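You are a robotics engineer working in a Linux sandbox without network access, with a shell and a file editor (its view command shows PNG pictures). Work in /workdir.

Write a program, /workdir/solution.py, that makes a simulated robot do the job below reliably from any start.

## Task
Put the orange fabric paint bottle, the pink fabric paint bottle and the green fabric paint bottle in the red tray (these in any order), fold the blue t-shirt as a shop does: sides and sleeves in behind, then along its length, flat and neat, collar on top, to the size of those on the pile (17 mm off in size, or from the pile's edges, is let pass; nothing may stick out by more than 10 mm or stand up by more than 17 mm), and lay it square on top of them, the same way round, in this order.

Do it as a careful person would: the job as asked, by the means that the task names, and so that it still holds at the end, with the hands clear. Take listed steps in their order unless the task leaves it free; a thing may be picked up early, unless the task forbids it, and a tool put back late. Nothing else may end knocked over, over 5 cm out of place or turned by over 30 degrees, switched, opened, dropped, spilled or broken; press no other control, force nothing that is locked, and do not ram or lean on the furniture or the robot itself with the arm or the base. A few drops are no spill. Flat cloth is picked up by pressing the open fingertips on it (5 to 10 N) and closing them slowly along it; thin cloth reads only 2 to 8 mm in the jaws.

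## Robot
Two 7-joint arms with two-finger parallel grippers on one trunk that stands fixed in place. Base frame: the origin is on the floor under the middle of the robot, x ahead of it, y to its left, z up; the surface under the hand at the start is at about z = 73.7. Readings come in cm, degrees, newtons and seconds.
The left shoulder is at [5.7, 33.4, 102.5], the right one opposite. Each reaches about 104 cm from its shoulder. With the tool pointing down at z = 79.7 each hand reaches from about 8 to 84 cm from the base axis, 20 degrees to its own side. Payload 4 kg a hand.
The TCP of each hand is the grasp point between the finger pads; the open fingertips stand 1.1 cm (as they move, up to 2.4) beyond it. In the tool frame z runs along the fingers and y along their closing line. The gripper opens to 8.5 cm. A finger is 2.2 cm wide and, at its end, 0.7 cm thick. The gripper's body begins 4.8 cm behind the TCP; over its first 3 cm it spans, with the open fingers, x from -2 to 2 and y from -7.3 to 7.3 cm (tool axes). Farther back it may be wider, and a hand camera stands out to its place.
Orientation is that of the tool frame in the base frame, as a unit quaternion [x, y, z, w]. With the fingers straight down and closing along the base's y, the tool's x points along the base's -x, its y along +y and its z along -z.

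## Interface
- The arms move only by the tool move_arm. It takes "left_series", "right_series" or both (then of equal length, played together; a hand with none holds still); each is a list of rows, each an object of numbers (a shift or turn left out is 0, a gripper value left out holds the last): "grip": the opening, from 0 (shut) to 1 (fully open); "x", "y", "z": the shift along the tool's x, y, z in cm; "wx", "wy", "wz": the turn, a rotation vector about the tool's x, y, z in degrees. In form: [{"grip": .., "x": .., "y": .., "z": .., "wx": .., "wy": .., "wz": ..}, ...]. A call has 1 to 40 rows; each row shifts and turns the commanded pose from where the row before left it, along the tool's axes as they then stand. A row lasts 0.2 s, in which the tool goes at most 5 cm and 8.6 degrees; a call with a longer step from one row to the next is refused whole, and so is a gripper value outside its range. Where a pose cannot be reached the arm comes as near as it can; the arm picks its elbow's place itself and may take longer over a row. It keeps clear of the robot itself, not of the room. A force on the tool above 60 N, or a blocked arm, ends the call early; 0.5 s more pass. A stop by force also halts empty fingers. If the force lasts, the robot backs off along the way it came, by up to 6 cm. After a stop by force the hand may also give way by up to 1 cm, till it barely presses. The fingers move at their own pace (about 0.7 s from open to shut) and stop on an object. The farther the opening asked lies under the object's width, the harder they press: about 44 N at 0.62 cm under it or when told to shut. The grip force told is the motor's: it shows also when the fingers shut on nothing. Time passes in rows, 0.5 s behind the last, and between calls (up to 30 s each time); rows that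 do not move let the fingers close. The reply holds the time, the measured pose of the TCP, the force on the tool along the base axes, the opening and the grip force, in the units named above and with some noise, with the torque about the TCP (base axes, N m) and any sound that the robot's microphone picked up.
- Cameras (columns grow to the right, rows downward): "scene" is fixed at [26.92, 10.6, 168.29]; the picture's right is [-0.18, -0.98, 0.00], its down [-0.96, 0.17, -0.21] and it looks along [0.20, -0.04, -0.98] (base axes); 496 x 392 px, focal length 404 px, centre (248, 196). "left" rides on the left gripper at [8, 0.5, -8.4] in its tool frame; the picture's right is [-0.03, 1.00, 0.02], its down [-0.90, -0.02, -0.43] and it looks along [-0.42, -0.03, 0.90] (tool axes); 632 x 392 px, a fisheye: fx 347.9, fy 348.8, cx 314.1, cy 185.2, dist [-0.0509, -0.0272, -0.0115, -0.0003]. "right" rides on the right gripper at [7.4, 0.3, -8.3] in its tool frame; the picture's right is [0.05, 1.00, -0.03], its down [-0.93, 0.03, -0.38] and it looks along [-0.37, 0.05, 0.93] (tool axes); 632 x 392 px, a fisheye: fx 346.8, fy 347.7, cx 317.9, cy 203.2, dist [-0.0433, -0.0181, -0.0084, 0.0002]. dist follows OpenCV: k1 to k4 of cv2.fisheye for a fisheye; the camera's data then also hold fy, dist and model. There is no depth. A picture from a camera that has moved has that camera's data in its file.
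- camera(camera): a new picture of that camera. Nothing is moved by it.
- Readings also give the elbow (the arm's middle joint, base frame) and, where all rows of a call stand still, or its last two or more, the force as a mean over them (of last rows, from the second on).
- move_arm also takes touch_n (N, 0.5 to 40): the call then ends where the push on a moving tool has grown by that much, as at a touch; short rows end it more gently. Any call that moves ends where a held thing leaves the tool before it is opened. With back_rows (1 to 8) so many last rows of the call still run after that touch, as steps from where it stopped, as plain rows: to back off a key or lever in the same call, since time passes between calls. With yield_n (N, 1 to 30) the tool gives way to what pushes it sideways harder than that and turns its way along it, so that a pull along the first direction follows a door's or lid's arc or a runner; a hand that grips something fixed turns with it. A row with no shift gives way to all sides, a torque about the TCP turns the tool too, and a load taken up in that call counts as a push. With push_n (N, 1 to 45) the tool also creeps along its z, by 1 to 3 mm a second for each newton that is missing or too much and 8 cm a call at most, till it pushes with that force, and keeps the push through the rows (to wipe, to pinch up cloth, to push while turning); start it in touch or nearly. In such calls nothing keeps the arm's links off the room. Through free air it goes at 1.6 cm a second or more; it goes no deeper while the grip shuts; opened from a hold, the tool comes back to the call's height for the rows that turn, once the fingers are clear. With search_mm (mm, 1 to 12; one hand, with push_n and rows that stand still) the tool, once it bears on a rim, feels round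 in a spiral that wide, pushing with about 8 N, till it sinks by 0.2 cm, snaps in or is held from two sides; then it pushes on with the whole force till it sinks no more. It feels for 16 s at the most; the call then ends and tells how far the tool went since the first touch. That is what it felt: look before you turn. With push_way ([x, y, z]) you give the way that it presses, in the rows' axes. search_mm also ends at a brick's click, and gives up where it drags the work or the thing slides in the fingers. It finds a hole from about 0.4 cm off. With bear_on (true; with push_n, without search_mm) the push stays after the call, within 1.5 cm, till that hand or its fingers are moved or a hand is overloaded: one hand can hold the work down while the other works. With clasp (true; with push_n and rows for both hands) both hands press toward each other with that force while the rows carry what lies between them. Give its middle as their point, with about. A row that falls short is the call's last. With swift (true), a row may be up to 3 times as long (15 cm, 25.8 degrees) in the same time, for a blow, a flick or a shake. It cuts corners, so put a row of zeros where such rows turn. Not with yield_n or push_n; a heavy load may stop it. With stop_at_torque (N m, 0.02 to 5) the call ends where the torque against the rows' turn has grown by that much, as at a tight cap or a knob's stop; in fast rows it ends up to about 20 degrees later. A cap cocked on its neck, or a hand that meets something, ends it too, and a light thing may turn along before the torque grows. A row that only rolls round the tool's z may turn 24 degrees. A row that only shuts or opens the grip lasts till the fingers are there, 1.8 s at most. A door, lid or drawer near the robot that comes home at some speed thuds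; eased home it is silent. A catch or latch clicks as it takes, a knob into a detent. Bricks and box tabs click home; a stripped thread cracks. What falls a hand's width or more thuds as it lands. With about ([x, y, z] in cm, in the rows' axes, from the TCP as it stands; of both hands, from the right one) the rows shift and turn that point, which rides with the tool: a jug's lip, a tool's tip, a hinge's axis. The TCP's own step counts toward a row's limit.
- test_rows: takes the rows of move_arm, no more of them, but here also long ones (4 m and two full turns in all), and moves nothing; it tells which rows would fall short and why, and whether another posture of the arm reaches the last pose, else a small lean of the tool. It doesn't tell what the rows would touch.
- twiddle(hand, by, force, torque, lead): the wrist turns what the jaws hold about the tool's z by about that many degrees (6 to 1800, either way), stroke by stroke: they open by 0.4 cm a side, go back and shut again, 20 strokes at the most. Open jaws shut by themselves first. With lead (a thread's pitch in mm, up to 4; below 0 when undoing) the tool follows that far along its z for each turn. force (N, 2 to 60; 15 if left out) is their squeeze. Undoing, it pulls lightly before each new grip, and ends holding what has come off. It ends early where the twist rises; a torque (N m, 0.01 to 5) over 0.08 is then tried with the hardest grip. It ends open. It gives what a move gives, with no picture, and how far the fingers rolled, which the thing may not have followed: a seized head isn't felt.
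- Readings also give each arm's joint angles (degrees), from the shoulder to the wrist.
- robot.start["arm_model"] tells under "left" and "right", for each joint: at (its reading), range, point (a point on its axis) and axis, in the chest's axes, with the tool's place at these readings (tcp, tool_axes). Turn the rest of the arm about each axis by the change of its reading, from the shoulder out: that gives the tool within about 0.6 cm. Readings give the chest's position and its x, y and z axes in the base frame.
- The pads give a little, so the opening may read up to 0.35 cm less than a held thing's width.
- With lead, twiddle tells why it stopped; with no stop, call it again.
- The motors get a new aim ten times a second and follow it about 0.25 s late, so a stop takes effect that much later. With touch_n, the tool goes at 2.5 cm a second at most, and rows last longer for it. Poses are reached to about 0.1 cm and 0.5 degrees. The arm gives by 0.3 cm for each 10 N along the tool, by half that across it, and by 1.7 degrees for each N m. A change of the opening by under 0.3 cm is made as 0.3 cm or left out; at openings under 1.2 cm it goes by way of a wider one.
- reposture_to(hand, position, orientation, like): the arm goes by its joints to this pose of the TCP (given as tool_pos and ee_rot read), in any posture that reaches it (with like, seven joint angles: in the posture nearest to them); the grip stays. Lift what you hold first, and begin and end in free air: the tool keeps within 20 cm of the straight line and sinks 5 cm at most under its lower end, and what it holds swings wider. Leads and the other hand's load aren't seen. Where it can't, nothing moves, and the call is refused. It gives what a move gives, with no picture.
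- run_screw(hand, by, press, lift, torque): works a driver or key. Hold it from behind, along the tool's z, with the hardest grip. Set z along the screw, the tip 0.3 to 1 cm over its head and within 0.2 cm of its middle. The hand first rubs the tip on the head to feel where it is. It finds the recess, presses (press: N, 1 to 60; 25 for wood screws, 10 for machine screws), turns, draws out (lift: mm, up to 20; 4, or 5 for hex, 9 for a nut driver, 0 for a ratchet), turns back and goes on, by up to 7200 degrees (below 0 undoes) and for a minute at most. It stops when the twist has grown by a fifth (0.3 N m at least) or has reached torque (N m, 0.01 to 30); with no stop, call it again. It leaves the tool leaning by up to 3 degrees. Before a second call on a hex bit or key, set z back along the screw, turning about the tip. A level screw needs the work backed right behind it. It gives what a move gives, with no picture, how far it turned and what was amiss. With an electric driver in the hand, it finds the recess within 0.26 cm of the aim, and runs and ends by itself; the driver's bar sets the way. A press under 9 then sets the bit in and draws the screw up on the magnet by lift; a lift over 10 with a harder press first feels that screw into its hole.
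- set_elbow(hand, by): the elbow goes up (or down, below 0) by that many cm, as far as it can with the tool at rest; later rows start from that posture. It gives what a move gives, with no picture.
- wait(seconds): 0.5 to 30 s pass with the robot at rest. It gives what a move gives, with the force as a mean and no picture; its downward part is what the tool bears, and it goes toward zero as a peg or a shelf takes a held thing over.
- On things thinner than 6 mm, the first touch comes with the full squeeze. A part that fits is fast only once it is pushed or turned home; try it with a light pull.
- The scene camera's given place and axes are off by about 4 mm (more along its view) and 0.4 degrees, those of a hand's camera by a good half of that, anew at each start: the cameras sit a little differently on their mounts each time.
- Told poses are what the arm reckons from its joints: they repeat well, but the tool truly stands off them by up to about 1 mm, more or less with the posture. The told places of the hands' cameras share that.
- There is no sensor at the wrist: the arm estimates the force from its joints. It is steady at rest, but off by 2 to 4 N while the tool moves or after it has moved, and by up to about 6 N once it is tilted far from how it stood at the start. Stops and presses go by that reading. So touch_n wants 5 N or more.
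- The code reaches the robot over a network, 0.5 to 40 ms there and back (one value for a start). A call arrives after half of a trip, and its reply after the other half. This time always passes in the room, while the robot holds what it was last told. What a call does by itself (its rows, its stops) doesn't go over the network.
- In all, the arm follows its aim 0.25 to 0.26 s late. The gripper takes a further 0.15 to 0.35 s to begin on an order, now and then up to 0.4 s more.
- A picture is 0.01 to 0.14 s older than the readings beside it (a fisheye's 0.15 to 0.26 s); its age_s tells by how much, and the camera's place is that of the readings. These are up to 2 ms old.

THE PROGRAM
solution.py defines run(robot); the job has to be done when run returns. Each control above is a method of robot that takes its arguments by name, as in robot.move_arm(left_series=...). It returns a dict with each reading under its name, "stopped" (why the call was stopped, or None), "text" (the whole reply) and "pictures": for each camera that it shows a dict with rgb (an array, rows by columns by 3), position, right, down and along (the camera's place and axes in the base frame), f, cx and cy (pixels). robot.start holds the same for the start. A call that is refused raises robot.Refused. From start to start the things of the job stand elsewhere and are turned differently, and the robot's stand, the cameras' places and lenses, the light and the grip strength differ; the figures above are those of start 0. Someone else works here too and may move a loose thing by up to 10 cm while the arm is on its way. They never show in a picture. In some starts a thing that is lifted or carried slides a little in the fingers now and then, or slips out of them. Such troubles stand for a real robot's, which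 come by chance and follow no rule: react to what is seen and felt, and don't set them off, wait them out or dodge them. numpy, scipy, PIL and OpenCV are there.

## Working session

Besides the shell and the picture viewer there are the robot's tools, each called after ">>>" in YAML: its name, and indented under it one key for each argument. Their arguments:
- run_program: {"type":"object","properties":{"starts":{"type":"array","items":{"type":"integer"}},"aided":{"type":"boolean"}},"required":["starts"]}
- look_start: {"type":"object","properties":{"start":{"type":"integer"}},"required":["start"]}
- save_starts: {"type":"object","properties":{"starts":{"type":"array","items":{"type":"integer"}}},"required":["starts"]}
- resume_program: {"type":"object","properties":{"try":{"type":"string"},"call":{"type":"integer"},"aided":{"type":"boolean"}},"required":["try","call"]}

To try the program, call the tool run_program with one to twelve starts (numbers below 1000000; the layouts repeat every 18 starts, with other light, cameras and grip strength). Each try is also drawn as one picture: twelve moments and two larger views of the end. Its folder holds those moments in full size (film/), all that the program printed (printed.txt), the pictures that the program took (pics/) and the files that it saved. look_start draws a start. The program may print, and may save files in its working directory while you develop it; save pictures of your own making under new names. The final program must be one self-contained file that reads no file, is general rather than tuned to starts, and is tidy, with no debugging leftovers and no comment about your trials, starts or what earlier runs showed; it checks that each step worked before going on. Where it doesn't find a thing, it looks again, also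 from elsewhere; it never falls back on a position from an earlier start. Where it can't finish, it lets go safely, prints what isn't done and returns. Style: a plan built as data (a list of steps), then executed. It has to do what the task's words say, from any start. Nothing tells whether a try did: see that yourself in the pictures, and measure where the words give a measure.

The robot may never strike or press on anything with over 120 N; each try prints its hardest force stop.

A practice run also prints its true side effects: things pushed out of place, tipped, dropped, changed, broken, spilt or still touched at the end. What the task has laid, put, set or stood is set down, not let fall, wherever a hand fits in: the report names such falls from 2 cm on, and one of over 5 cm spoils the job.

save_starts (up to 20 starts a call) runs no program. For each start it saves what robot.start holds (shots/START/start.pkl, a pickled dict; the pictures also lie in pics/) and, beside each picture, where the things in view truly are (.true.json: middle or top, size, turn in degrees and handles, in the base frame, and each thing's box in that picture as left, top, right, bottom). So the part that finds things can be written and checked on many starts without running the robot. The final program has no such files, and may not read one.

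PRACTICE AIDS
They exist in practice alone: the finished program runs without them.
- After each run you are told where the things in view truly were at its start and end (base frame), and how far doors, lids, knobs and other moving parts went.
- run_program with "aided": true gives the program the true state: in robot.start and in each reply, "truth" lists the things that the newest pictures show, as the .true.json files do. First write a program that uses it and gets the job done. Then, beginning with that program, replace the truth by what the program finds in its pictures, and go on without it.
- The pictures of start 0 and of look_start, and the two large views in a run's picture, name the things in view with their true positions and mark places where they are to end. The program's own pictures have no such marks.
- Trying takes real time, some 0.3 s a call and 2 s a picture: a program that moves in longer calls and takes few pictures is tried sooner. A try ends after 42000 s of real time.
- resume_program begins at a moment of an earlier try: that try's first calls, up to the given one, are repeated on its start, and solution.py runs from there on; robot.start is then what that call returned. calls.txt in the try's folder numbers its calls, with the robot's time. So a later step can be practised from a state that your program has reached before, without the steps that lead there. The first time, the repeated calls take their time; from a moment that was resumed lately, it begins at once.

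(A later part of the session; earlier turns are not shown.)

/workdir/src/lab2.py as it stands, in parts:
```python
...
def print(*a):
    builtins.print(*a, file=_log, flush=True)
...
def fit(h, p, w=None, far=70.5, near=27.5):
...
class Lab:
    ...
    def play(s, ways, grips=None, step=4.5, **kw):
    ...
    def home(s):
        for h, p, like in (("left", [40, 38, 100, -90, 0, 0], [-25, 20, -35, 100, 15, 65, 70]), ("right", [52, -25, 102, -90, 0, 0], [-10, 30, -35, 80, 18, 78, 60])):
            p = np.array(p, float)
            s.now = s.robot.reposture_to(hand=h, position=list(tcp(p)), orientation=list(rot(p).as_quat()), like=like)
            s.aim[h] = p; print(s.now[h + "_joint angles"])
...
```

```bash
cd /workdir; ls; ls runs | tail -30; cat src/lab2.py; cat src/e4.py; cat src/mk.py; cat src/view.py
```

```text
pics
runs
shots
solution.py
src
start0
v
006_start26
006_start44
006_start62
006_start8
006_start80
006_start98
007_start116
007_start134
007_start152
007_start170
007_start188
007_start206
007_start26
007_start44
007_start62
007_start8
007_start80
007_start98
008_start116
008_start134
008_start152
008_start170
008_start188
008_start206
008_start26
008_start44
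008_start62
008_start8
008_start80
008_start98
import time, pickle, builtins
import numpy as np
from scipy.spatial.transform import Rotation
_log = open("log.txt", "w")
def print(*a):
    builtins.print(*a, file=_log, flush=True)
HANDS = ("left", "right"); UP = np.array([0, 0, 1.0]); TIP = 2.4
DOWN = Rotation.from_quat([0, 1, 0, 0])
SH = {"left": np.array([6, 33.5, 102.5]), "right": np.array([6, -33.5, 102.5])}
def unit(v): v = np.asarray(v, float); return v / np.linalg.norm(v)
def at(xy, z): return np.array([xy[0], xy[1], z], float)
def ang(d): return np.degrees(np.arctan2(d[1], d[0]))
def way(a): return np.array([np.cos(np.radians(a)), np.sin(np.radians(a))])
# pose: [x, y, z of fingertip, yaw, lean x, lean y]
def rot(p): return Rotation.from_rotvec([p[5], -p[4], 0], degrees=True) * Rotation.from_euler("z", p[3], degrees=True) * DOWN
def tcp(p): return p[:3] - rot(p).apply([0, 0, TIP])
def moved(p, xy=(0, 0), dz=0): return p + np.array([xy[0], xy[1], dz, 0, 0, 0])
def low(p, opening):
    m = rot(p).as_matrix(); return 1.1 * abs(m[2, 0]) + (opening / 2 + 0.7) * abs(m[2, 1])
def reach(h, p): return np.linalg.norm(p[:3] - rot(p).apply([0, 0, 33.4]) - SH[h])
def fit(h, p, w=None, far=70.5, near=27.5):
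    p = np.array(p, float)
    d = unit((p[:3] - SH[h])[:2])
    w = d if w is None else w * np.sign(w @ d)
    sg = 1 if reach(h, p) > far else -1
    for a in range(160):
        if near < reach(h, p) < far: break
        p[4:] += sg * w * 0.5
    return p
def pose(h, tip, close, lean=(0, 0), near=None, level=False):
    if near is None: near = (-150 if h == "right" else -130) + ang(tip - SH[h])
    yaw = near + (ang(close) - near) % 180 - 90
    return fit(h, [*tip, yaw, *lean], np.array([-close[1], close[0]]) if level else None)

class Lab:
    def __init__(s, robot):
        s.robot = robot; s.now = robot.start; s.aim = {h: np.zeros(6) for h in HANDS}; s.shots = []
        for h in HANDS: s.sync(h)
        s.truth = robot.start.get("truth") or robot.camera(camera="scene")["truth"]
        s.z = [t for t in s.truth if t["name"] == "bottle tray"][0]["foot_top_z"][0]
        s.t = [t for t in s.truth if t["name"] == "blue t-shirt"][0]
        a, b = [np.array(p[:2]) for p in s.t["own_corners"][:2]]
        s.frame((a + b) / 2, ang(b - a) - 90)
        s.var = KEYS.index([round(float(x), 2) for x in robot.camera(camera="scene")["pictures"]["scene"]["position"]])
        print("variant", s.var)
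    def frame(s, o, yaw): s.o = o; s.yaw = yaw; s.u = way(yaw); s.v = way(yaw + 90)
    def P(s, u, v, h=0): return at(s.o + u * s.u + v * s.v, s.z + h)
    def D(s, u, v): return u * s.u + v * s.v
    def uv(s, p): d = np.array(p[:2]) - s.o; return np.array([d @ s.u, d @ s.v])
    def sync(s, h):
        r = Rotation.from_quat(s.now[h + "_ee_rot"]); z = r.apply([0, 0, 1])
        lean = z[:2] / (np.linalg.norm(z[:2]) + 1e-9) * np.degrees(np.arctan2(np.linalg.norm(z[:2]), -z[2]))
        yaw = ang(-(Rotation.from_rotvec([lean[1], -lean[0], 0], degrees=True).inv() * r).apply([1, 0, 0]))
        old = s.aim[h][3]
        s.aim[h] = np.array([*(np.array(s.now[h + "_tool_pos"]) + TIP * z), old + (yaw - old + 180) % 360 - 180, *lean])
    def rows(s, h, poses, grips):
        p0 = s.aim[h]; out = []
        for p, g in zip(poses, grips):
            ri = rot(p0).inv()
            row = dict(zip(("x", "y", "z", "wx", "wy", "wz"), map(float, [*ri.apply(tcp(p) - tcp(p0)), *(ri * rot(p)).as_rotvec(degrees=True)])))
            if g is not None: row["grip"] = float(np.clip(g / 8.5, 0, 1))
            out.append(row); p0 = p
        return out
    def play(s, ways, grips=None, step=4.5, **kw):
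        m = len(next(iter(ways.values())))
        if not isinstance(grips, list): grips = [grips] * m
        tr = {h: [] for h in ways}; G = []; last = dict(s.aim)
        for k in range(m):
            n = 1
            for h, w in ways.items():
                d = w[k] - last[h]
                n = max(n, int(np.ceil(np.linalg.norm(d[:3]) / step - 1e-6)), int(np.ceil(sum(np.degrees((rot(last[h] + d * i / 4).inv() * rot(last[h] + d * (i + 1) / 4)).magnitude()) for i in range(4)) / 7.8)))
            for h, w in ways.items():
                tr[h] += [last[h] + (w[k] - last[h]) * i / n for i in range(1, n + 1)]; last[h] = w[k]
            G += [grips[k]] * n
        for i in range(0, len(G), 40):
            t0 = time.time(); s0 = s.now["time"]
            s.now = s.robot.move_arm(**{h + "_series": s.rows(h, t[i:i + 40], G[i:i + 40]) for h, t in tr.items()}, **kw)
            for h, t in tr.items():
                s.aim[h] = t[i:i + 40][-1]
                print(" t %.1f +%.1f n %d real %.0f" % (s.now["time"], s.now["time"] - s0, len(G[i:i + 40]), time.time() - t0), h, s.aim[h].round(1), "err", (s.now[h + "_tool_pos"] - tcp(s.aim[h])).round(2), "F", s.now[h + "_force"], "open", s.now[h + "_opening"], s.now[h + "_grasp_force"], np.round(s.now[h + "_joint angles"]))
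            short = [l for l in s.now["text"].splitlines() if ":" not in l[:22] and "joints allow" not in l]
            if short: print("   !!", short)
            if short or "push_n" in kw:
                for h in tr: s.sync(h)
            if short: return False
        return True
    def snap(s, tag, *cams):
        for c in cams:
            r = s.robot.camera(camera=c); s.shots.append((tag, c, r["pictures"][c]))
            for t in r.get("truth", []):
                if t["name"] == "blue t-shirt": s.t = t
        f = lambda p: [round(float(x), 1) for x in (*s.uv(p), p[2] - s.z)]
        print("TRUE", tag, [f(p) for p in s.t["own_corners"]], "neck", f(s.t["neck"]), "mid %.1f top %.1f" % (s.t["centre"][2] - s.z, s.t["top_z"] - s.z))
        pickle.dump(dict(shots=s.shots, z=s.z, o=s.o, u=s.u), open("shots.pkl", "wb"))
    def home(s):
        for h, p, like in (("left", [40, 38, 100, -90, 0, 0], [-25, 20, -35, 100, 15, 65, 70]), ("right", [52, -25, 102, -90, 0, 0], [-10, 30, -35, 80, 18, 78, 60])):
            p = np.array(p, float)
            s.now = s.robot.reposture_to(hand=h, position=list(tcp(p)), orientation=list(rot(p).as_quat()), like=like)
            s.aim[h] = p; print(s.now[h + "_joint angles"])
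    def look(s, tag, c=None, h=32, near=-90):
        c = s.P(22, 0) if c is None else c
        sg = 1 if near == -90 else -1
        s.play({"right": [fit("right", [*at(c[:2] - sg * s.v, s.z + h), s.yaw + near, *(15 * sg * s.v)])]}, 8.5)
        s.snap(tag, "right")
    def pinch(s, specs, opening, keep=1.0, push=7, rate=0.5, thick=0.15):
        """specs: hand -> (inner xy, out, tilt, near)"""
        C = {}
        for h, (inner, out, tilt, near) in specs.items():
            p = pose(h, at(inner[:2] + out * opening / 2, s.z), out, -out * tilt, near, level=True)
            C[h] = moved(p, dz=low(p, opening) + thick)
        s.play({h: [fit(h, moved(p, dz=14)), moved(p, dz=7)] for h, p in C.items()}, opening)
        s.play({h: [moved(p, dz=d) for d in (3, 1.2, 0.3, 0)] for h, p in C.items()})
        n = int(np.ceil(opening / rate)); ks = list(range(1, n + 2)) + [n + 1.01]
        s.play({h: [moved(p, -specs[h][1] * (opening / 2 - 0.15) * max(keep, 0.1) * max(k - 1, 0.2) / n) for k in ks] for h, p in C.items()}, [opening * max(0, 1 - k / n) for k in ks], push_n=push)
        print("PINCH", *[s.now[h + "_opening"] for h in C])
    def arc(s, ends, n=13, rise=0.65, bow=(0, 0), **kw):
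        tr = {}
        for h, p1 in ends.items():
            p0 = s.aim[h]; d = np.linalg.norm((p1 - p0)[:2]) / 2; tr[h] = []
            for k in np.arange(1, n + 1) / n:
                a = 0.25 * (1 - np.cos(np.pi * k)) + 0.5 * k
                p = p0 + (p1 - p0) * np.array([a, a, a, k, k, k])
                tr[h].append(fit(h, moved(p, np.array(bow) * np.sin(np.pi * k), rise * d * np.sin(np.pi * k)), far=71.5, near=26.5))
        return s.play(tr, **kw)
    def letgo(s, hs, away, opening=2.2, dz=0):
        s.play({h: [fit(h, moved(s.aim[h], away * a, z), far=71.5) for a, z in ((0, 0), (0.3, dz / 3), (0.65, dz * 2 / 3), (1, dz), (1, 4.4), (1, 8.8))] for h in hs}, opening)

def refit(L):
    hem, corner = np.array(L.t["own_corners"][0][:2]), np.array(L.t["own_corners"][3][:2])
    a = ang(corner - hem) - ang([34.7, -8.6])
    L.frame(hem + 16.65 * way(a + 90), a)

def side(L, sg, rise=0.65, bow=0, n=13, along=2.3, hem=None, top=9.3, bot=7.9):
    D = lambda a, b: L.D(a, sg * b)
    line = unit(D(42.7, top - bot)); nl = np.array([-line[1], line[0]])
    M = lambda d: d - 2 * (d @ nl) * nl
    def mirror(p, extra):
        o = L.P(0, sg * (bot + extra))[:2]; return o + M(p[:2] - o)
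    hemspec = (L.P(2, sg * 13.8), D(0, 1), 5, None)
    if hem == "first":
        L.pinch({"right": hemspec}, 3.3)
        e = at(mirror(L.aim["right"], 0.5), L.z + 1.5)
        L.arc({"right": pose("right", e, L.v, D(0, 20), near=L.aim["right"][3])}, n=8)
        L.letgo(["right"], D(0, -3))
        L.snap("hem", "right")
    corner = np.array(L.t["own_corners"][2 if sg > 0 else 3][:2])
    nn, c = D(-0.547, 0.837), D(-0.837, -0.547)
    if hem == "first":
        a = ang(corner - L.P(42, sg * 11)[:2]) - ang(D(-7.3, 14.25)); nn, c = way(ang(nn) + a), way(ang(c) + a)
    op = 3.3
    sh = "left" if hem == "both" else "right"
    specs = {sh: (corner + along * c - nn * (op + 0.6), nn, 0, None)}
    if hem == "both": specs["right"] = hemspec[:3] + (0,)
    L.pinch(specs, op)
    ends = {sh: pose(sh, at(mirror(L.aim[sh], 0.6), L.z + (1.6 if sg > 0 else 2.3)), M(D(-0.547, 0.837)), -M(nn) * 15, near=L.aim[sh][3])}
    if hem == "first":
        ends[sh][:2] = mirror(L.P(34.7, sg * 25.25)[:2] + along * D(-0.837, -0.547) - D(-0.547, 0.837) * (op + 0.45), 0.6)
    if hem == "both":
        ends["right"] = pose("right", at(mirror(L.aim["right"], 0.5), L.z + 1.5), L.v, D(0, 20), near=0)
    L.arc(ends, n=n, rise=rise, bow=L.u * bow)
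    L.letgo(list(ends), M(nn) * 4.5 if hem != "both" else D(0, -4))
    if hem == "both": L.play({"left": [np.array([40, 38, 100, -90, 0, 0.])]}, 8.5)
    L.look("side%d" % (sg < 0))

def transfer(L, kind, fold_u):
    pc, pu = np.array([42, -52.]), way(-5); pv = way(85)
    pc = pc - 0.25 * pu
    neck = np.array(L.t["neck"][:2]); op = 4.6; mid = (fold_u + 43) / 2 + 1
    if kind == 0:   # open end
        inner, out, span, lay, half, near, turn = neck - 3.8 * L.u, L.u, 43.4 - 3.8 - fold_u, pu, 11.15, -90, -180
    if kind == 1:   # left side
        inner, out, span, lay, half, near, turn = L.P(mid, 5.8), L.v, 14.8, -pv, 9.0, -180, 0
    if kind == 2:   # right side
        inner, out, span, lay, half, near, turn = L.P(mid, -5.8), -L.v, 14.8, pv, 9.0, -180, 0
    L.pinch({"right": (inner, out, 9, near)}, op, thick=0.1)
    L.snap("tpinched", "right")
    p = L.aim["right"]
    L.play({"right": [fit("right", moved(p, -out * span * 0.8 * (1 - np.cos(a)), span * np.sin(a))) for a in np.radians([8, 20, 35, 50, 70, 90])] + [fit("right", moved(p, -out * span * 0.8, span + 7))]})
    L.snap("hang", "left", "right")
    z = L.z + 4.1
    yaw = p[3] + turn + (-5 - L.yaw)
    a = fit("right", [*at(pc - lay * (half + 4), z + span + 3), yaw, 0, 0])
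    b = fit("right", [*at(pc - lay * (half + 3), z + span - 1.5), yaw, 0, 0])
    c = fit("right", [*at(pc - lay * (half - 4), z + span - 3), yaw, *(-lay * 12)])
    e = fit("right", [*at(pc - lay * (half - span), z + 2.8), yaw, *(-lay * 55)])
    L.play({"right": [a, b]}, step=3.5)
    L.play({"right": [c, e]}, step=2)
    L.snap("laid", "right", "left", "scene")
    L.play({"right": [fit("right", moved(e, lay * s, dz)) for s, dz in ((0, 0), (1.5, 0), (3, 0), (5, 0.5), (6, 4), (6, 8))]}, 3.5)
    L.look("final", pc, 24)
    L.play({"right": [np.array([42, -41, 84, -90, 0, -35.])]}); L.snap("finalside", "right")

def run(robot):
    L = Lab(robot); L.home(); var = L.var
    kw = [dict(rise=0.95), dict(rise=0.95, bow=-4), dict(rise=0.65, bow=-4), dict(rise=1.25, bow=-4), dict(rise=0.8, bow=-8), dict(rise=1.25, bow=0),
          dict(hem="first"), dict(hem="first", rise=0.9), dict(hem="first", bow=-2), dict(hem="first", rise=0.8), dict(hem="first", rise=0.8), dict(hem="first", rise=0.8)][var]
    side(L, 1, **(kw if var < 9 else dict(hem="both"))); refit(L); side(L, -1, **kw)
    hv = [L.uv(p) for p in L.t["own_corners"][:2]]
    if max(abs(h[1]) for h in hv) > 8: return
    L.pinch({"right": (L.P(3.6, 0), -L.u, 7, -90)}, 4.4)
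    L.snap("lpinched", "right")
    L.arc({"right": pose("right", L.P(39.5, 0, 2.5), L.u, -L.u * 15, near=-90)}, n=16, rise=0.6)
    L.letgo(["right"], L.u * 4)
    L.look("done")
    L.play({"left": [fit("left", [*L.P(8, 22, 18), -90, 25, -45])]}, 8.5)
    transfer(L, var % 3, 22.0)
import sys,pickle
keys=[[round(float(x),2) for x in pickle.load(open(f"/workdir/shots/{s}/start.pkl","rb"))["pictures"]["scene"]["position"]] for s in sys.argv[2:]]
open("/workdir/solution.py","w").write("".join(open("/workdir/src/"+f+".py").read() for f in ["lab2"]+sys.argv[1].split("+"))+"\nKEYS=%r\n"%keys)
import sys, pickle, numpy as np, cv2, glob
from PIL import Image
def project(c, P):
    d = P - np.array(c["position"]); x, y, z = d@np.array(c["right"]), d@np.array(c["down"]), d@np.array(c["along"])
    if c.get("model") == "fisheye":
        r = np.hypot(x, y)+1e-9; t = np.arctan2(r, z); k = c["dist"]
        s = t*(1+k[0]*t**2+k[1]*t**4+k[2]*t**6+k[3]*t**8)/r
        s = np.where(t<1.15, s, 1e4)
    else: s = 1/z
    return (c["cx"]+c["f"]*x*s).astype(np.float32), (c["cy"]+c.get("fy",c["f"])*y*s).astype(np.float32)
def rect(c, d, sc=7, ur=(-6,50), vr=(-28,28), h=0.3):
    u=d["u"]; v=np.array([-u[1],u[0]])
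    U,V=np.meshgrid(np.arange(ur[1],ur[0],-1/sc), np.arange(vr[1],vr[0],-1/sc), indexing="ij")
    P=np.dstack([d["o"][0]+U*u[0]+V*v[0], d["o"][1]+U*u[1]+V*v[1], U*0+d["z"]+h])
    im=cv2.remap(np.array(c["rgb"]).astype(np.uint8), *project(c,P), cv2.INTER_CUBIC)
    for a in range(-20,70,10):
        for b in range(-60,60,10):
            cv2.circle(im,(int((vr[1]-b)*sc),int((ur[1]-a)*sc)),1,(255,255,0),-1)
    return im
def sheet(ims, cols, out, w=None):
    H=max(i.shape[0] for i in ims); W=max(i.shape[1] for i in ims)
    S=np.zeros((H*((len(ims)+cols-1)//cols),W*cols,3),np.uint8)
    for k,i in enumerate(ims): S[H*(k//cols):H*(k//cols)+i.shape[0], W*(k%cols):W*(k%cols)+i.shape[1]]=i
    if w and S.shape[1]>w: S=cv2.resize(S,None,fx=w/S.shape[1],fy=w/S.shape[1],interpolation=cv2.INTER_AREA)
    Image.fromarray(S).save(out)
def label(im,t):
    im=np.ascontiguousarray(im); cv2.putText(im,t,(3,16),0,0.55,(0,0,0),3); cv2.putText(im,t,(3,16),0,0.55,(255,255,0),1); return im
if __name__=="__main__":
    # view.py cols glob spec...   spec = tag:cam[:r]
    cols=int(sys.argv[1]); ims=[]
    for f in sorted(glob.glob("/workdir/runs/"+sys.argv[2]+"/shots.pkl"), key=lambda f:(len(f),f)):
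        d=pickle.load(open(f,"rb"))
        for tag,cam,c in d["shots"]:
            for sp in sys.argv[3:]:
                sp=sp.split(":")
                if sp[0] in (tag,"*") and sp[1] in (cam,"*"):
                    im=rect(c,d) if len(sp)>2 else np.array(c["rgb"]).astype(np.uint8).copy()
                    ims.append(label(im,f.split("/")[-2][4:]+" "+tag+" "+cam[0]))
    sheet(ims,cols,"/workdir/v/a.png",1600)
```

View /workdir/v/b.png

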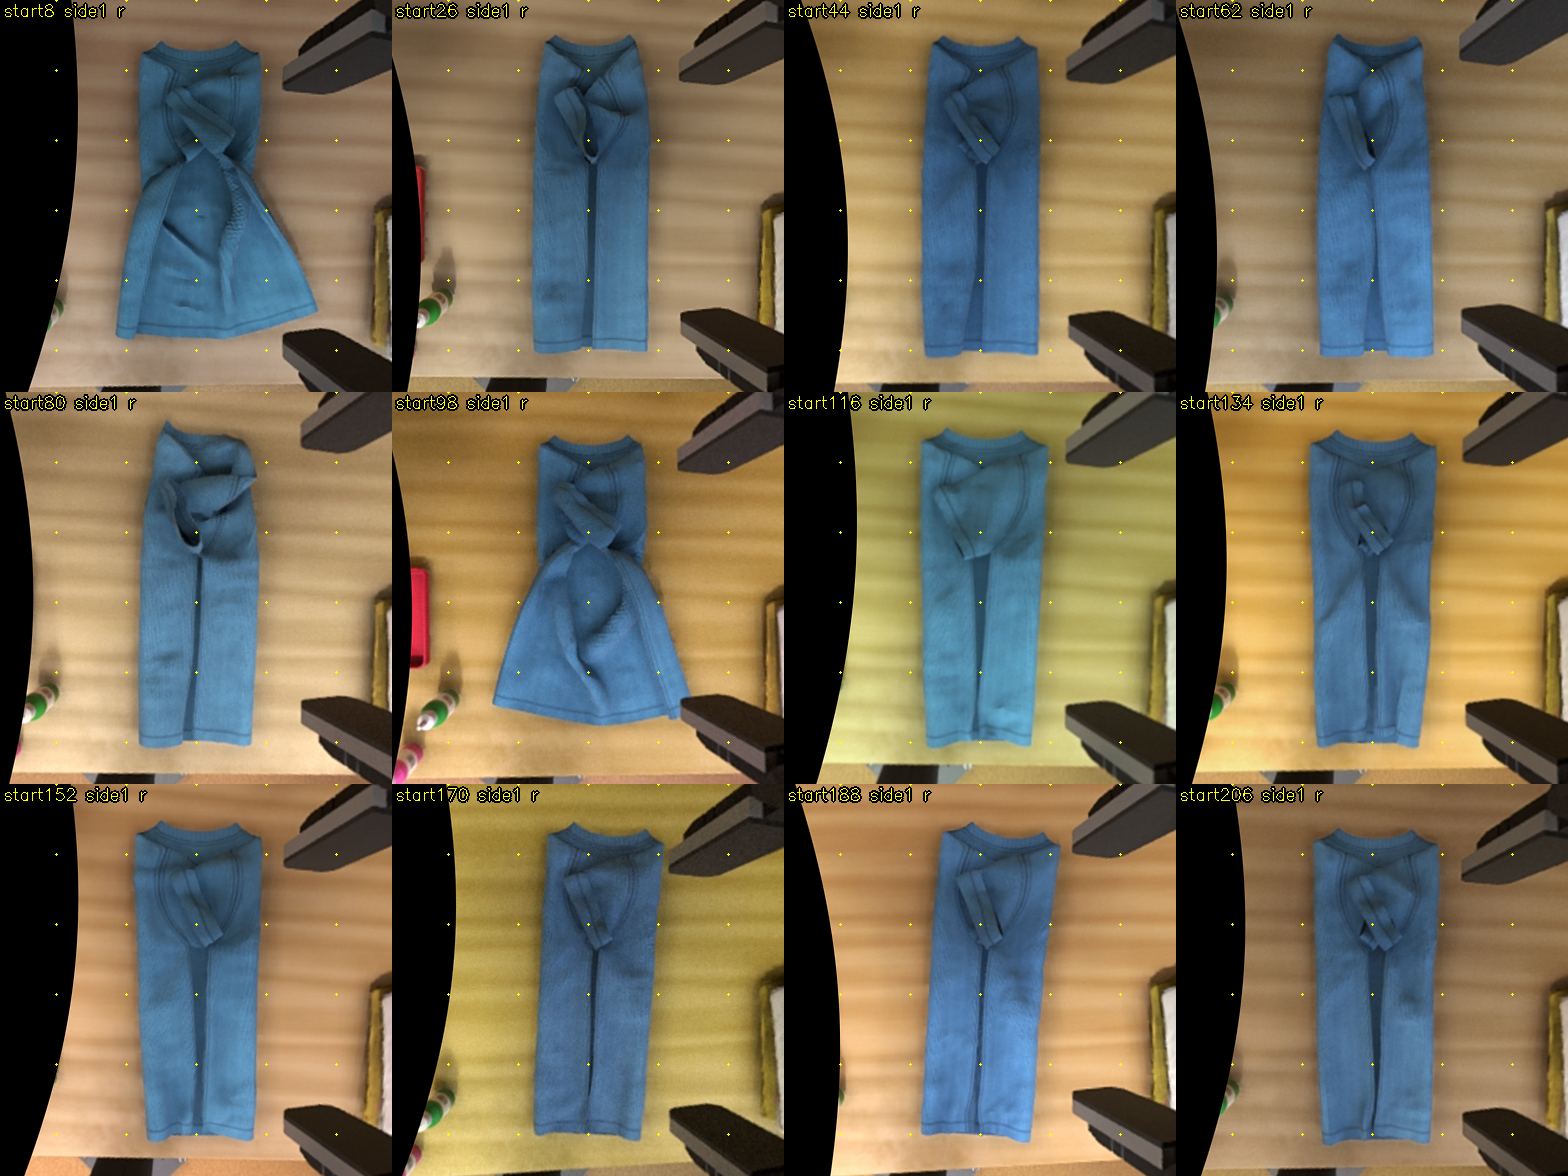

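View /workdir/v/a.png

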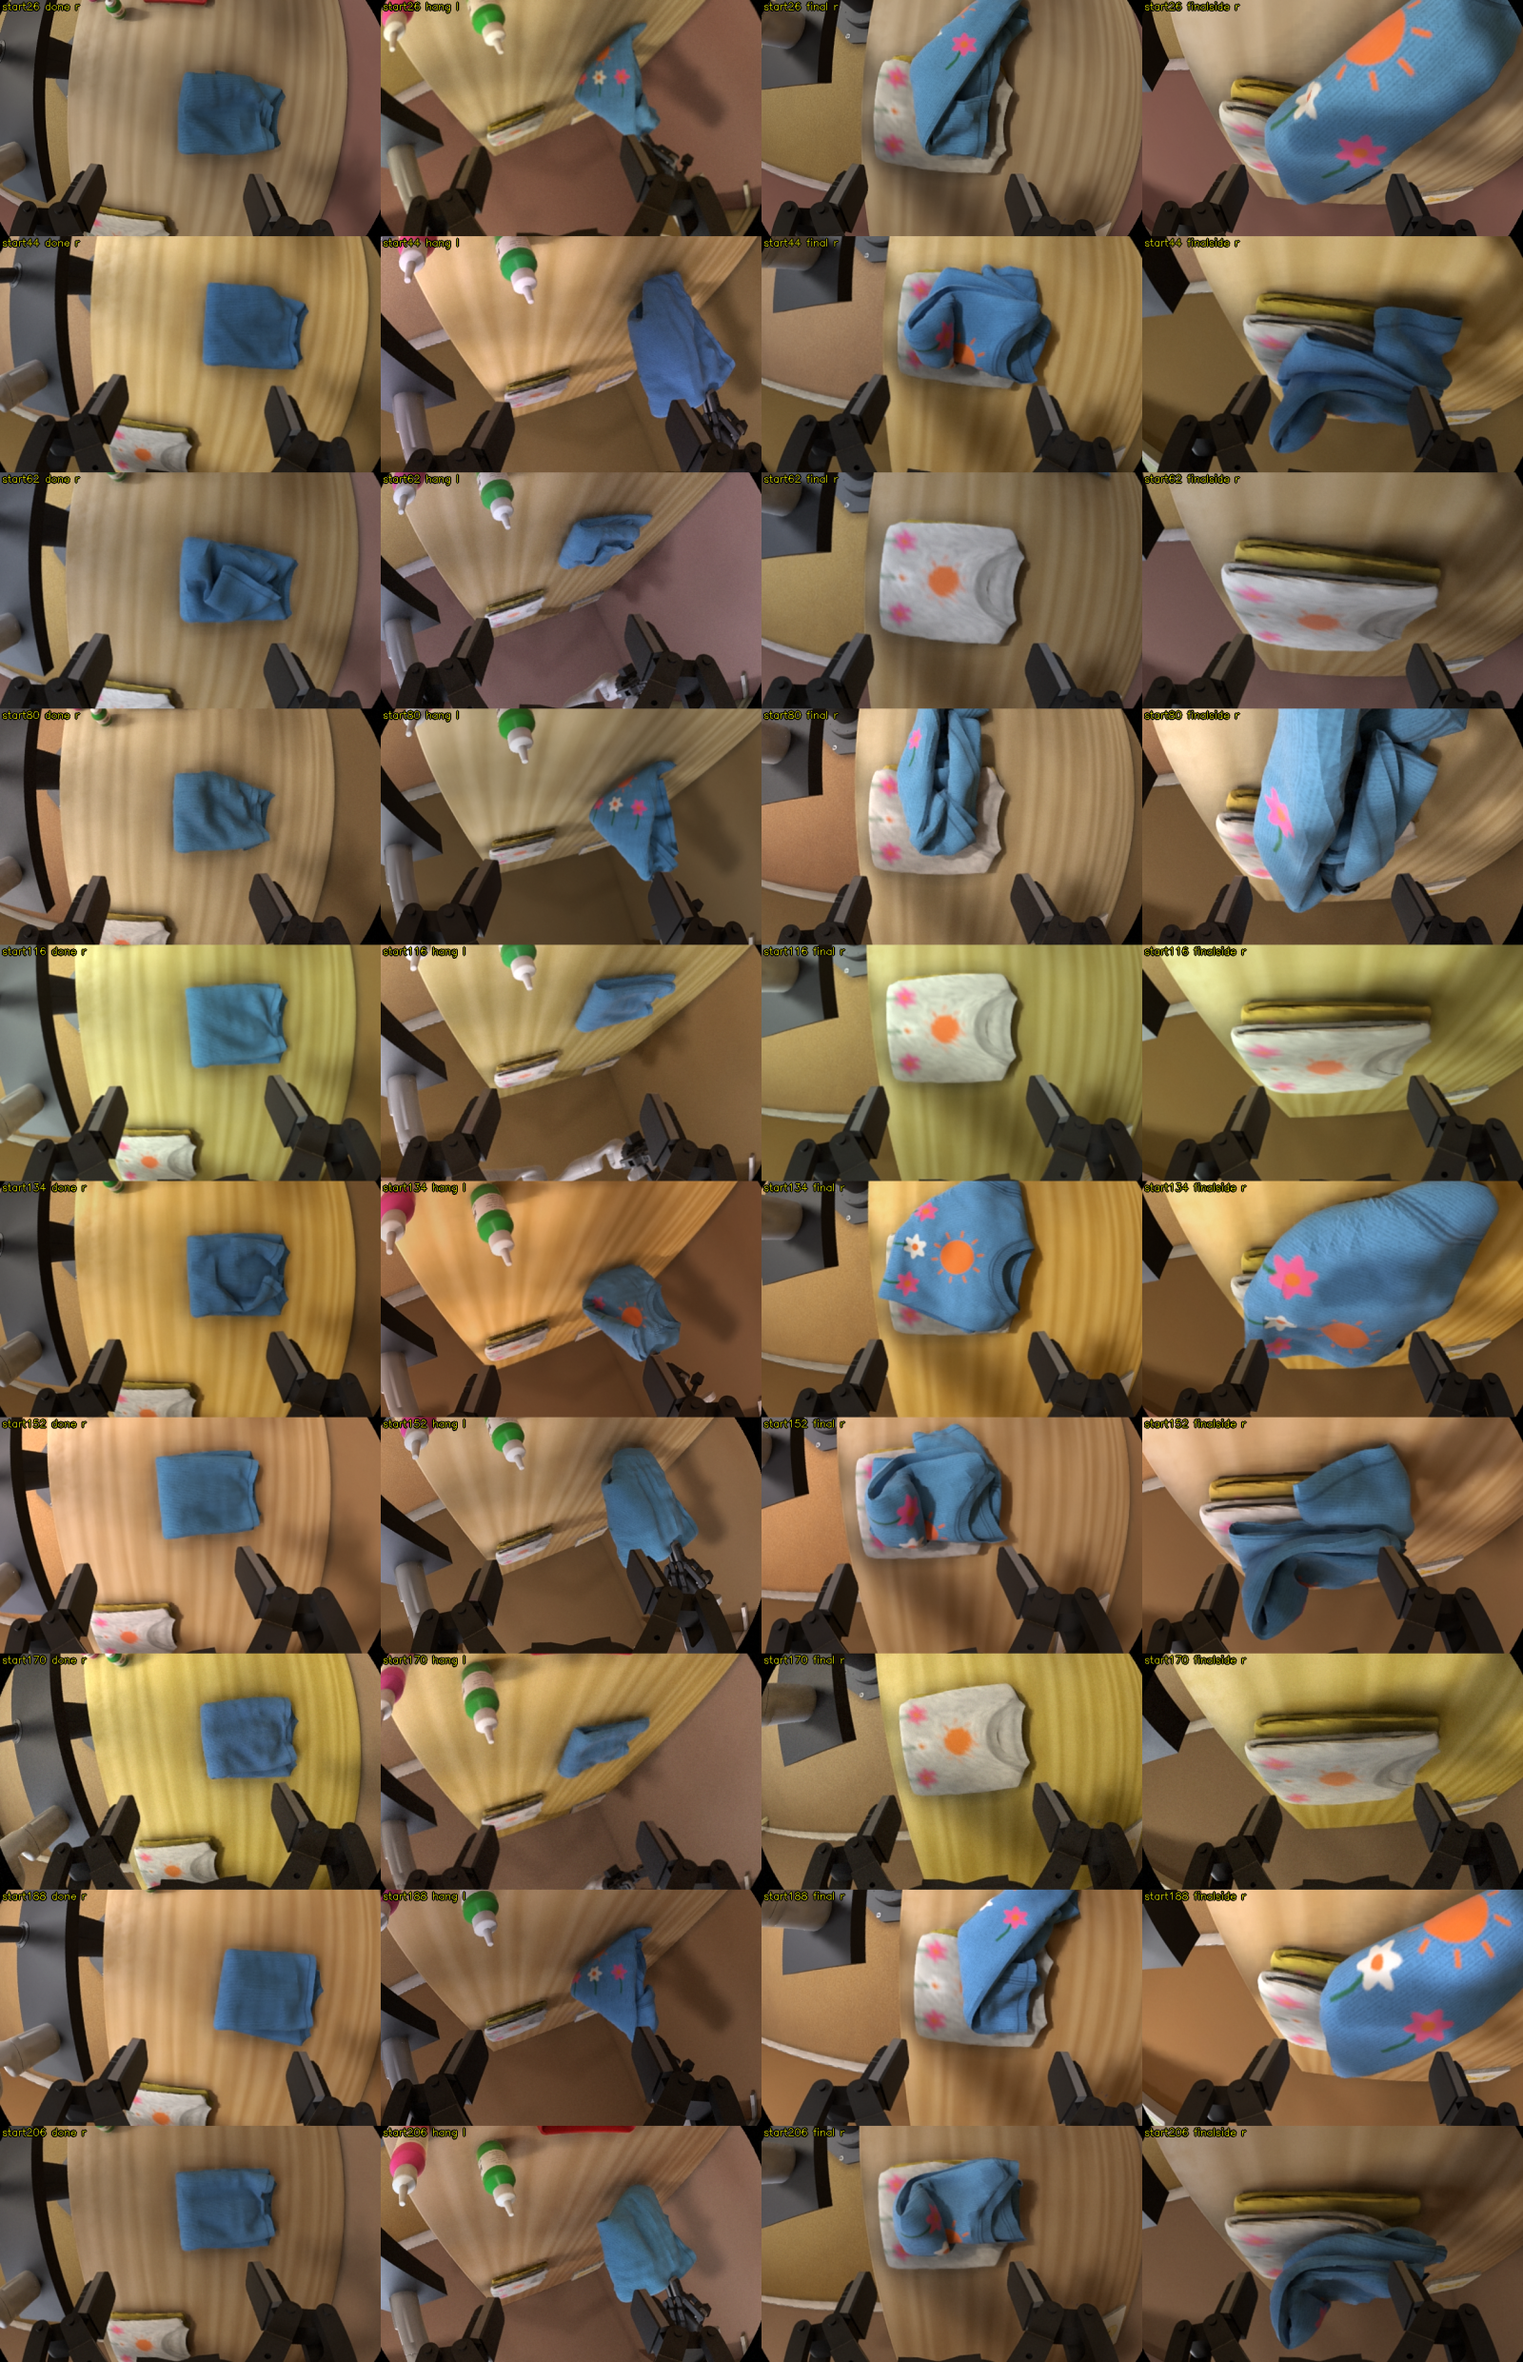

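```bash
cd /workdir; cat > src/s1.py <<'E'
def run(robot):
    L = Lab(robot); L.home(); T = {}
    def shot(tag, *cams):
        for c in cams:
            r = robot.camera(camera=c); L.shots.append((tag, c, r["pictures"][c]))
            for t in r.get("truth", []): T[t["name"]] = t
    A = lambda *p: np.array(p, float)
    L.play({"left": [A(42, 30, 108, -90, 0, 0)], "right": [A(55, -30, 110, -90, 0, 0)]}, 8.5); shot("a", "left", "right")
    L.play({"left": [A(32, 14, 112, -10, 0, 0)], "right": [A(38, -57, 116, 0, 0, 0)]}); shot("b", "left", "right")
    L.play({"left": [A(40, 38, 100, -90, 0, 0)], "right": [A(45, -20, 118, 0, -5, 0)]}); shot("c", "right")
    p = [t for n, t in T.items() if "pile" in n or "folded" in n]
    print(list(T), p)
    if p:
        c = np.array(p[0]["centre"][:2])
        L.play({"right": [fit("right", A(c[0], c[1] - 1, 102, -90, 0, 15))]}); shot("d", "right")
        L.play({"right": [fit("right", A(c[0] + 3, c[1], 102, 0, -10, 0))]}); shot("e", "right")
    pickle.dump(dict(shots=L.shots, z=L.z, o=L.o, u=L.u, T=T), open("shots.pkl", "wb"))
E
python3 src/mk.py s1 0 1 2 3 4 5 6 7 8 9 10 29 12 13 14 15 16 17; python3 - <<'E'
import json,glob
for f in glob.glob('/workdir/shots/8/pics/*scene*.true.json'): print(open(f).read()[:3500])
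E
```

```text
{"time_s": 0.0, "things": [{"name": "fabric paint bottle", "centre": [37.3, 18.8, 79.7], "size": [3.2, 3.2, 9.6], "yaw": 65.0, "tilt": 0, "foot_top_z": [75.0, 84.5], "box": [223, 320, 242, 342]}, {"name": "red tray", "top": [53.9, 11.2, 75.3], "size": [12.2, 13.1], "yaw": -93.0}, {"name": "fabric paint bottle", "centre": [34.0, 8.5, 79.7], "size": [3.2, 3.2, 9.6], "yaw": -102.0, "tilt": 0, "foot_top_z": [75.0, 84.5], "box": [237, 260, 256, 279]}, {"name": "fabric paint bottle", "centre": [41.4, 2.8, 79.7], "size": [3.2, 3.2, 9.6], "yaw": -81.0, "tilt": 0, "foot_top_z": [75.0, 84.5], "box": [193, 230, 213, 250]}, {"name": "blue t-shirt", "centre": [56.4, -19.5, 75.2], "corners": [[34.1, -1.6, 75.2], [32.3, -34.8, 75.1], [66.5, -45.3, 75.3], [69.2, 5.1, 75.3]], "top_z": 75.7, "own_corners": [[32.3, -34.8, 75.1], [34.1, -1.6, 75.2], [69.2, 5.1, 75.3], [66.5, -45.3, 75.3]], "lies_open": 1.0, "neck": [76.6, -20.5, 75.1], "box": [2, 4, 242, 270]}, {"name": "bottle tray", "centre": [53.9, 11.2, 76.0], "size": [13.4, 14.0, 2.1], "yaw": -93.0, "tilt": 0, "foot_top_z": [75.0, 77.1], "box": [97, 255, 177, 332]}, {"name": "folded white t-shirt", "centre": [42.0, -52.0, 77.9], "corners": [[30.0, -58.0, 77.8], [49.9, -62.1, 78.5], [51.5, -43.6, 78.7], [31.3, -44.2, 77.9]], "top_z": 79.0}]}
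```

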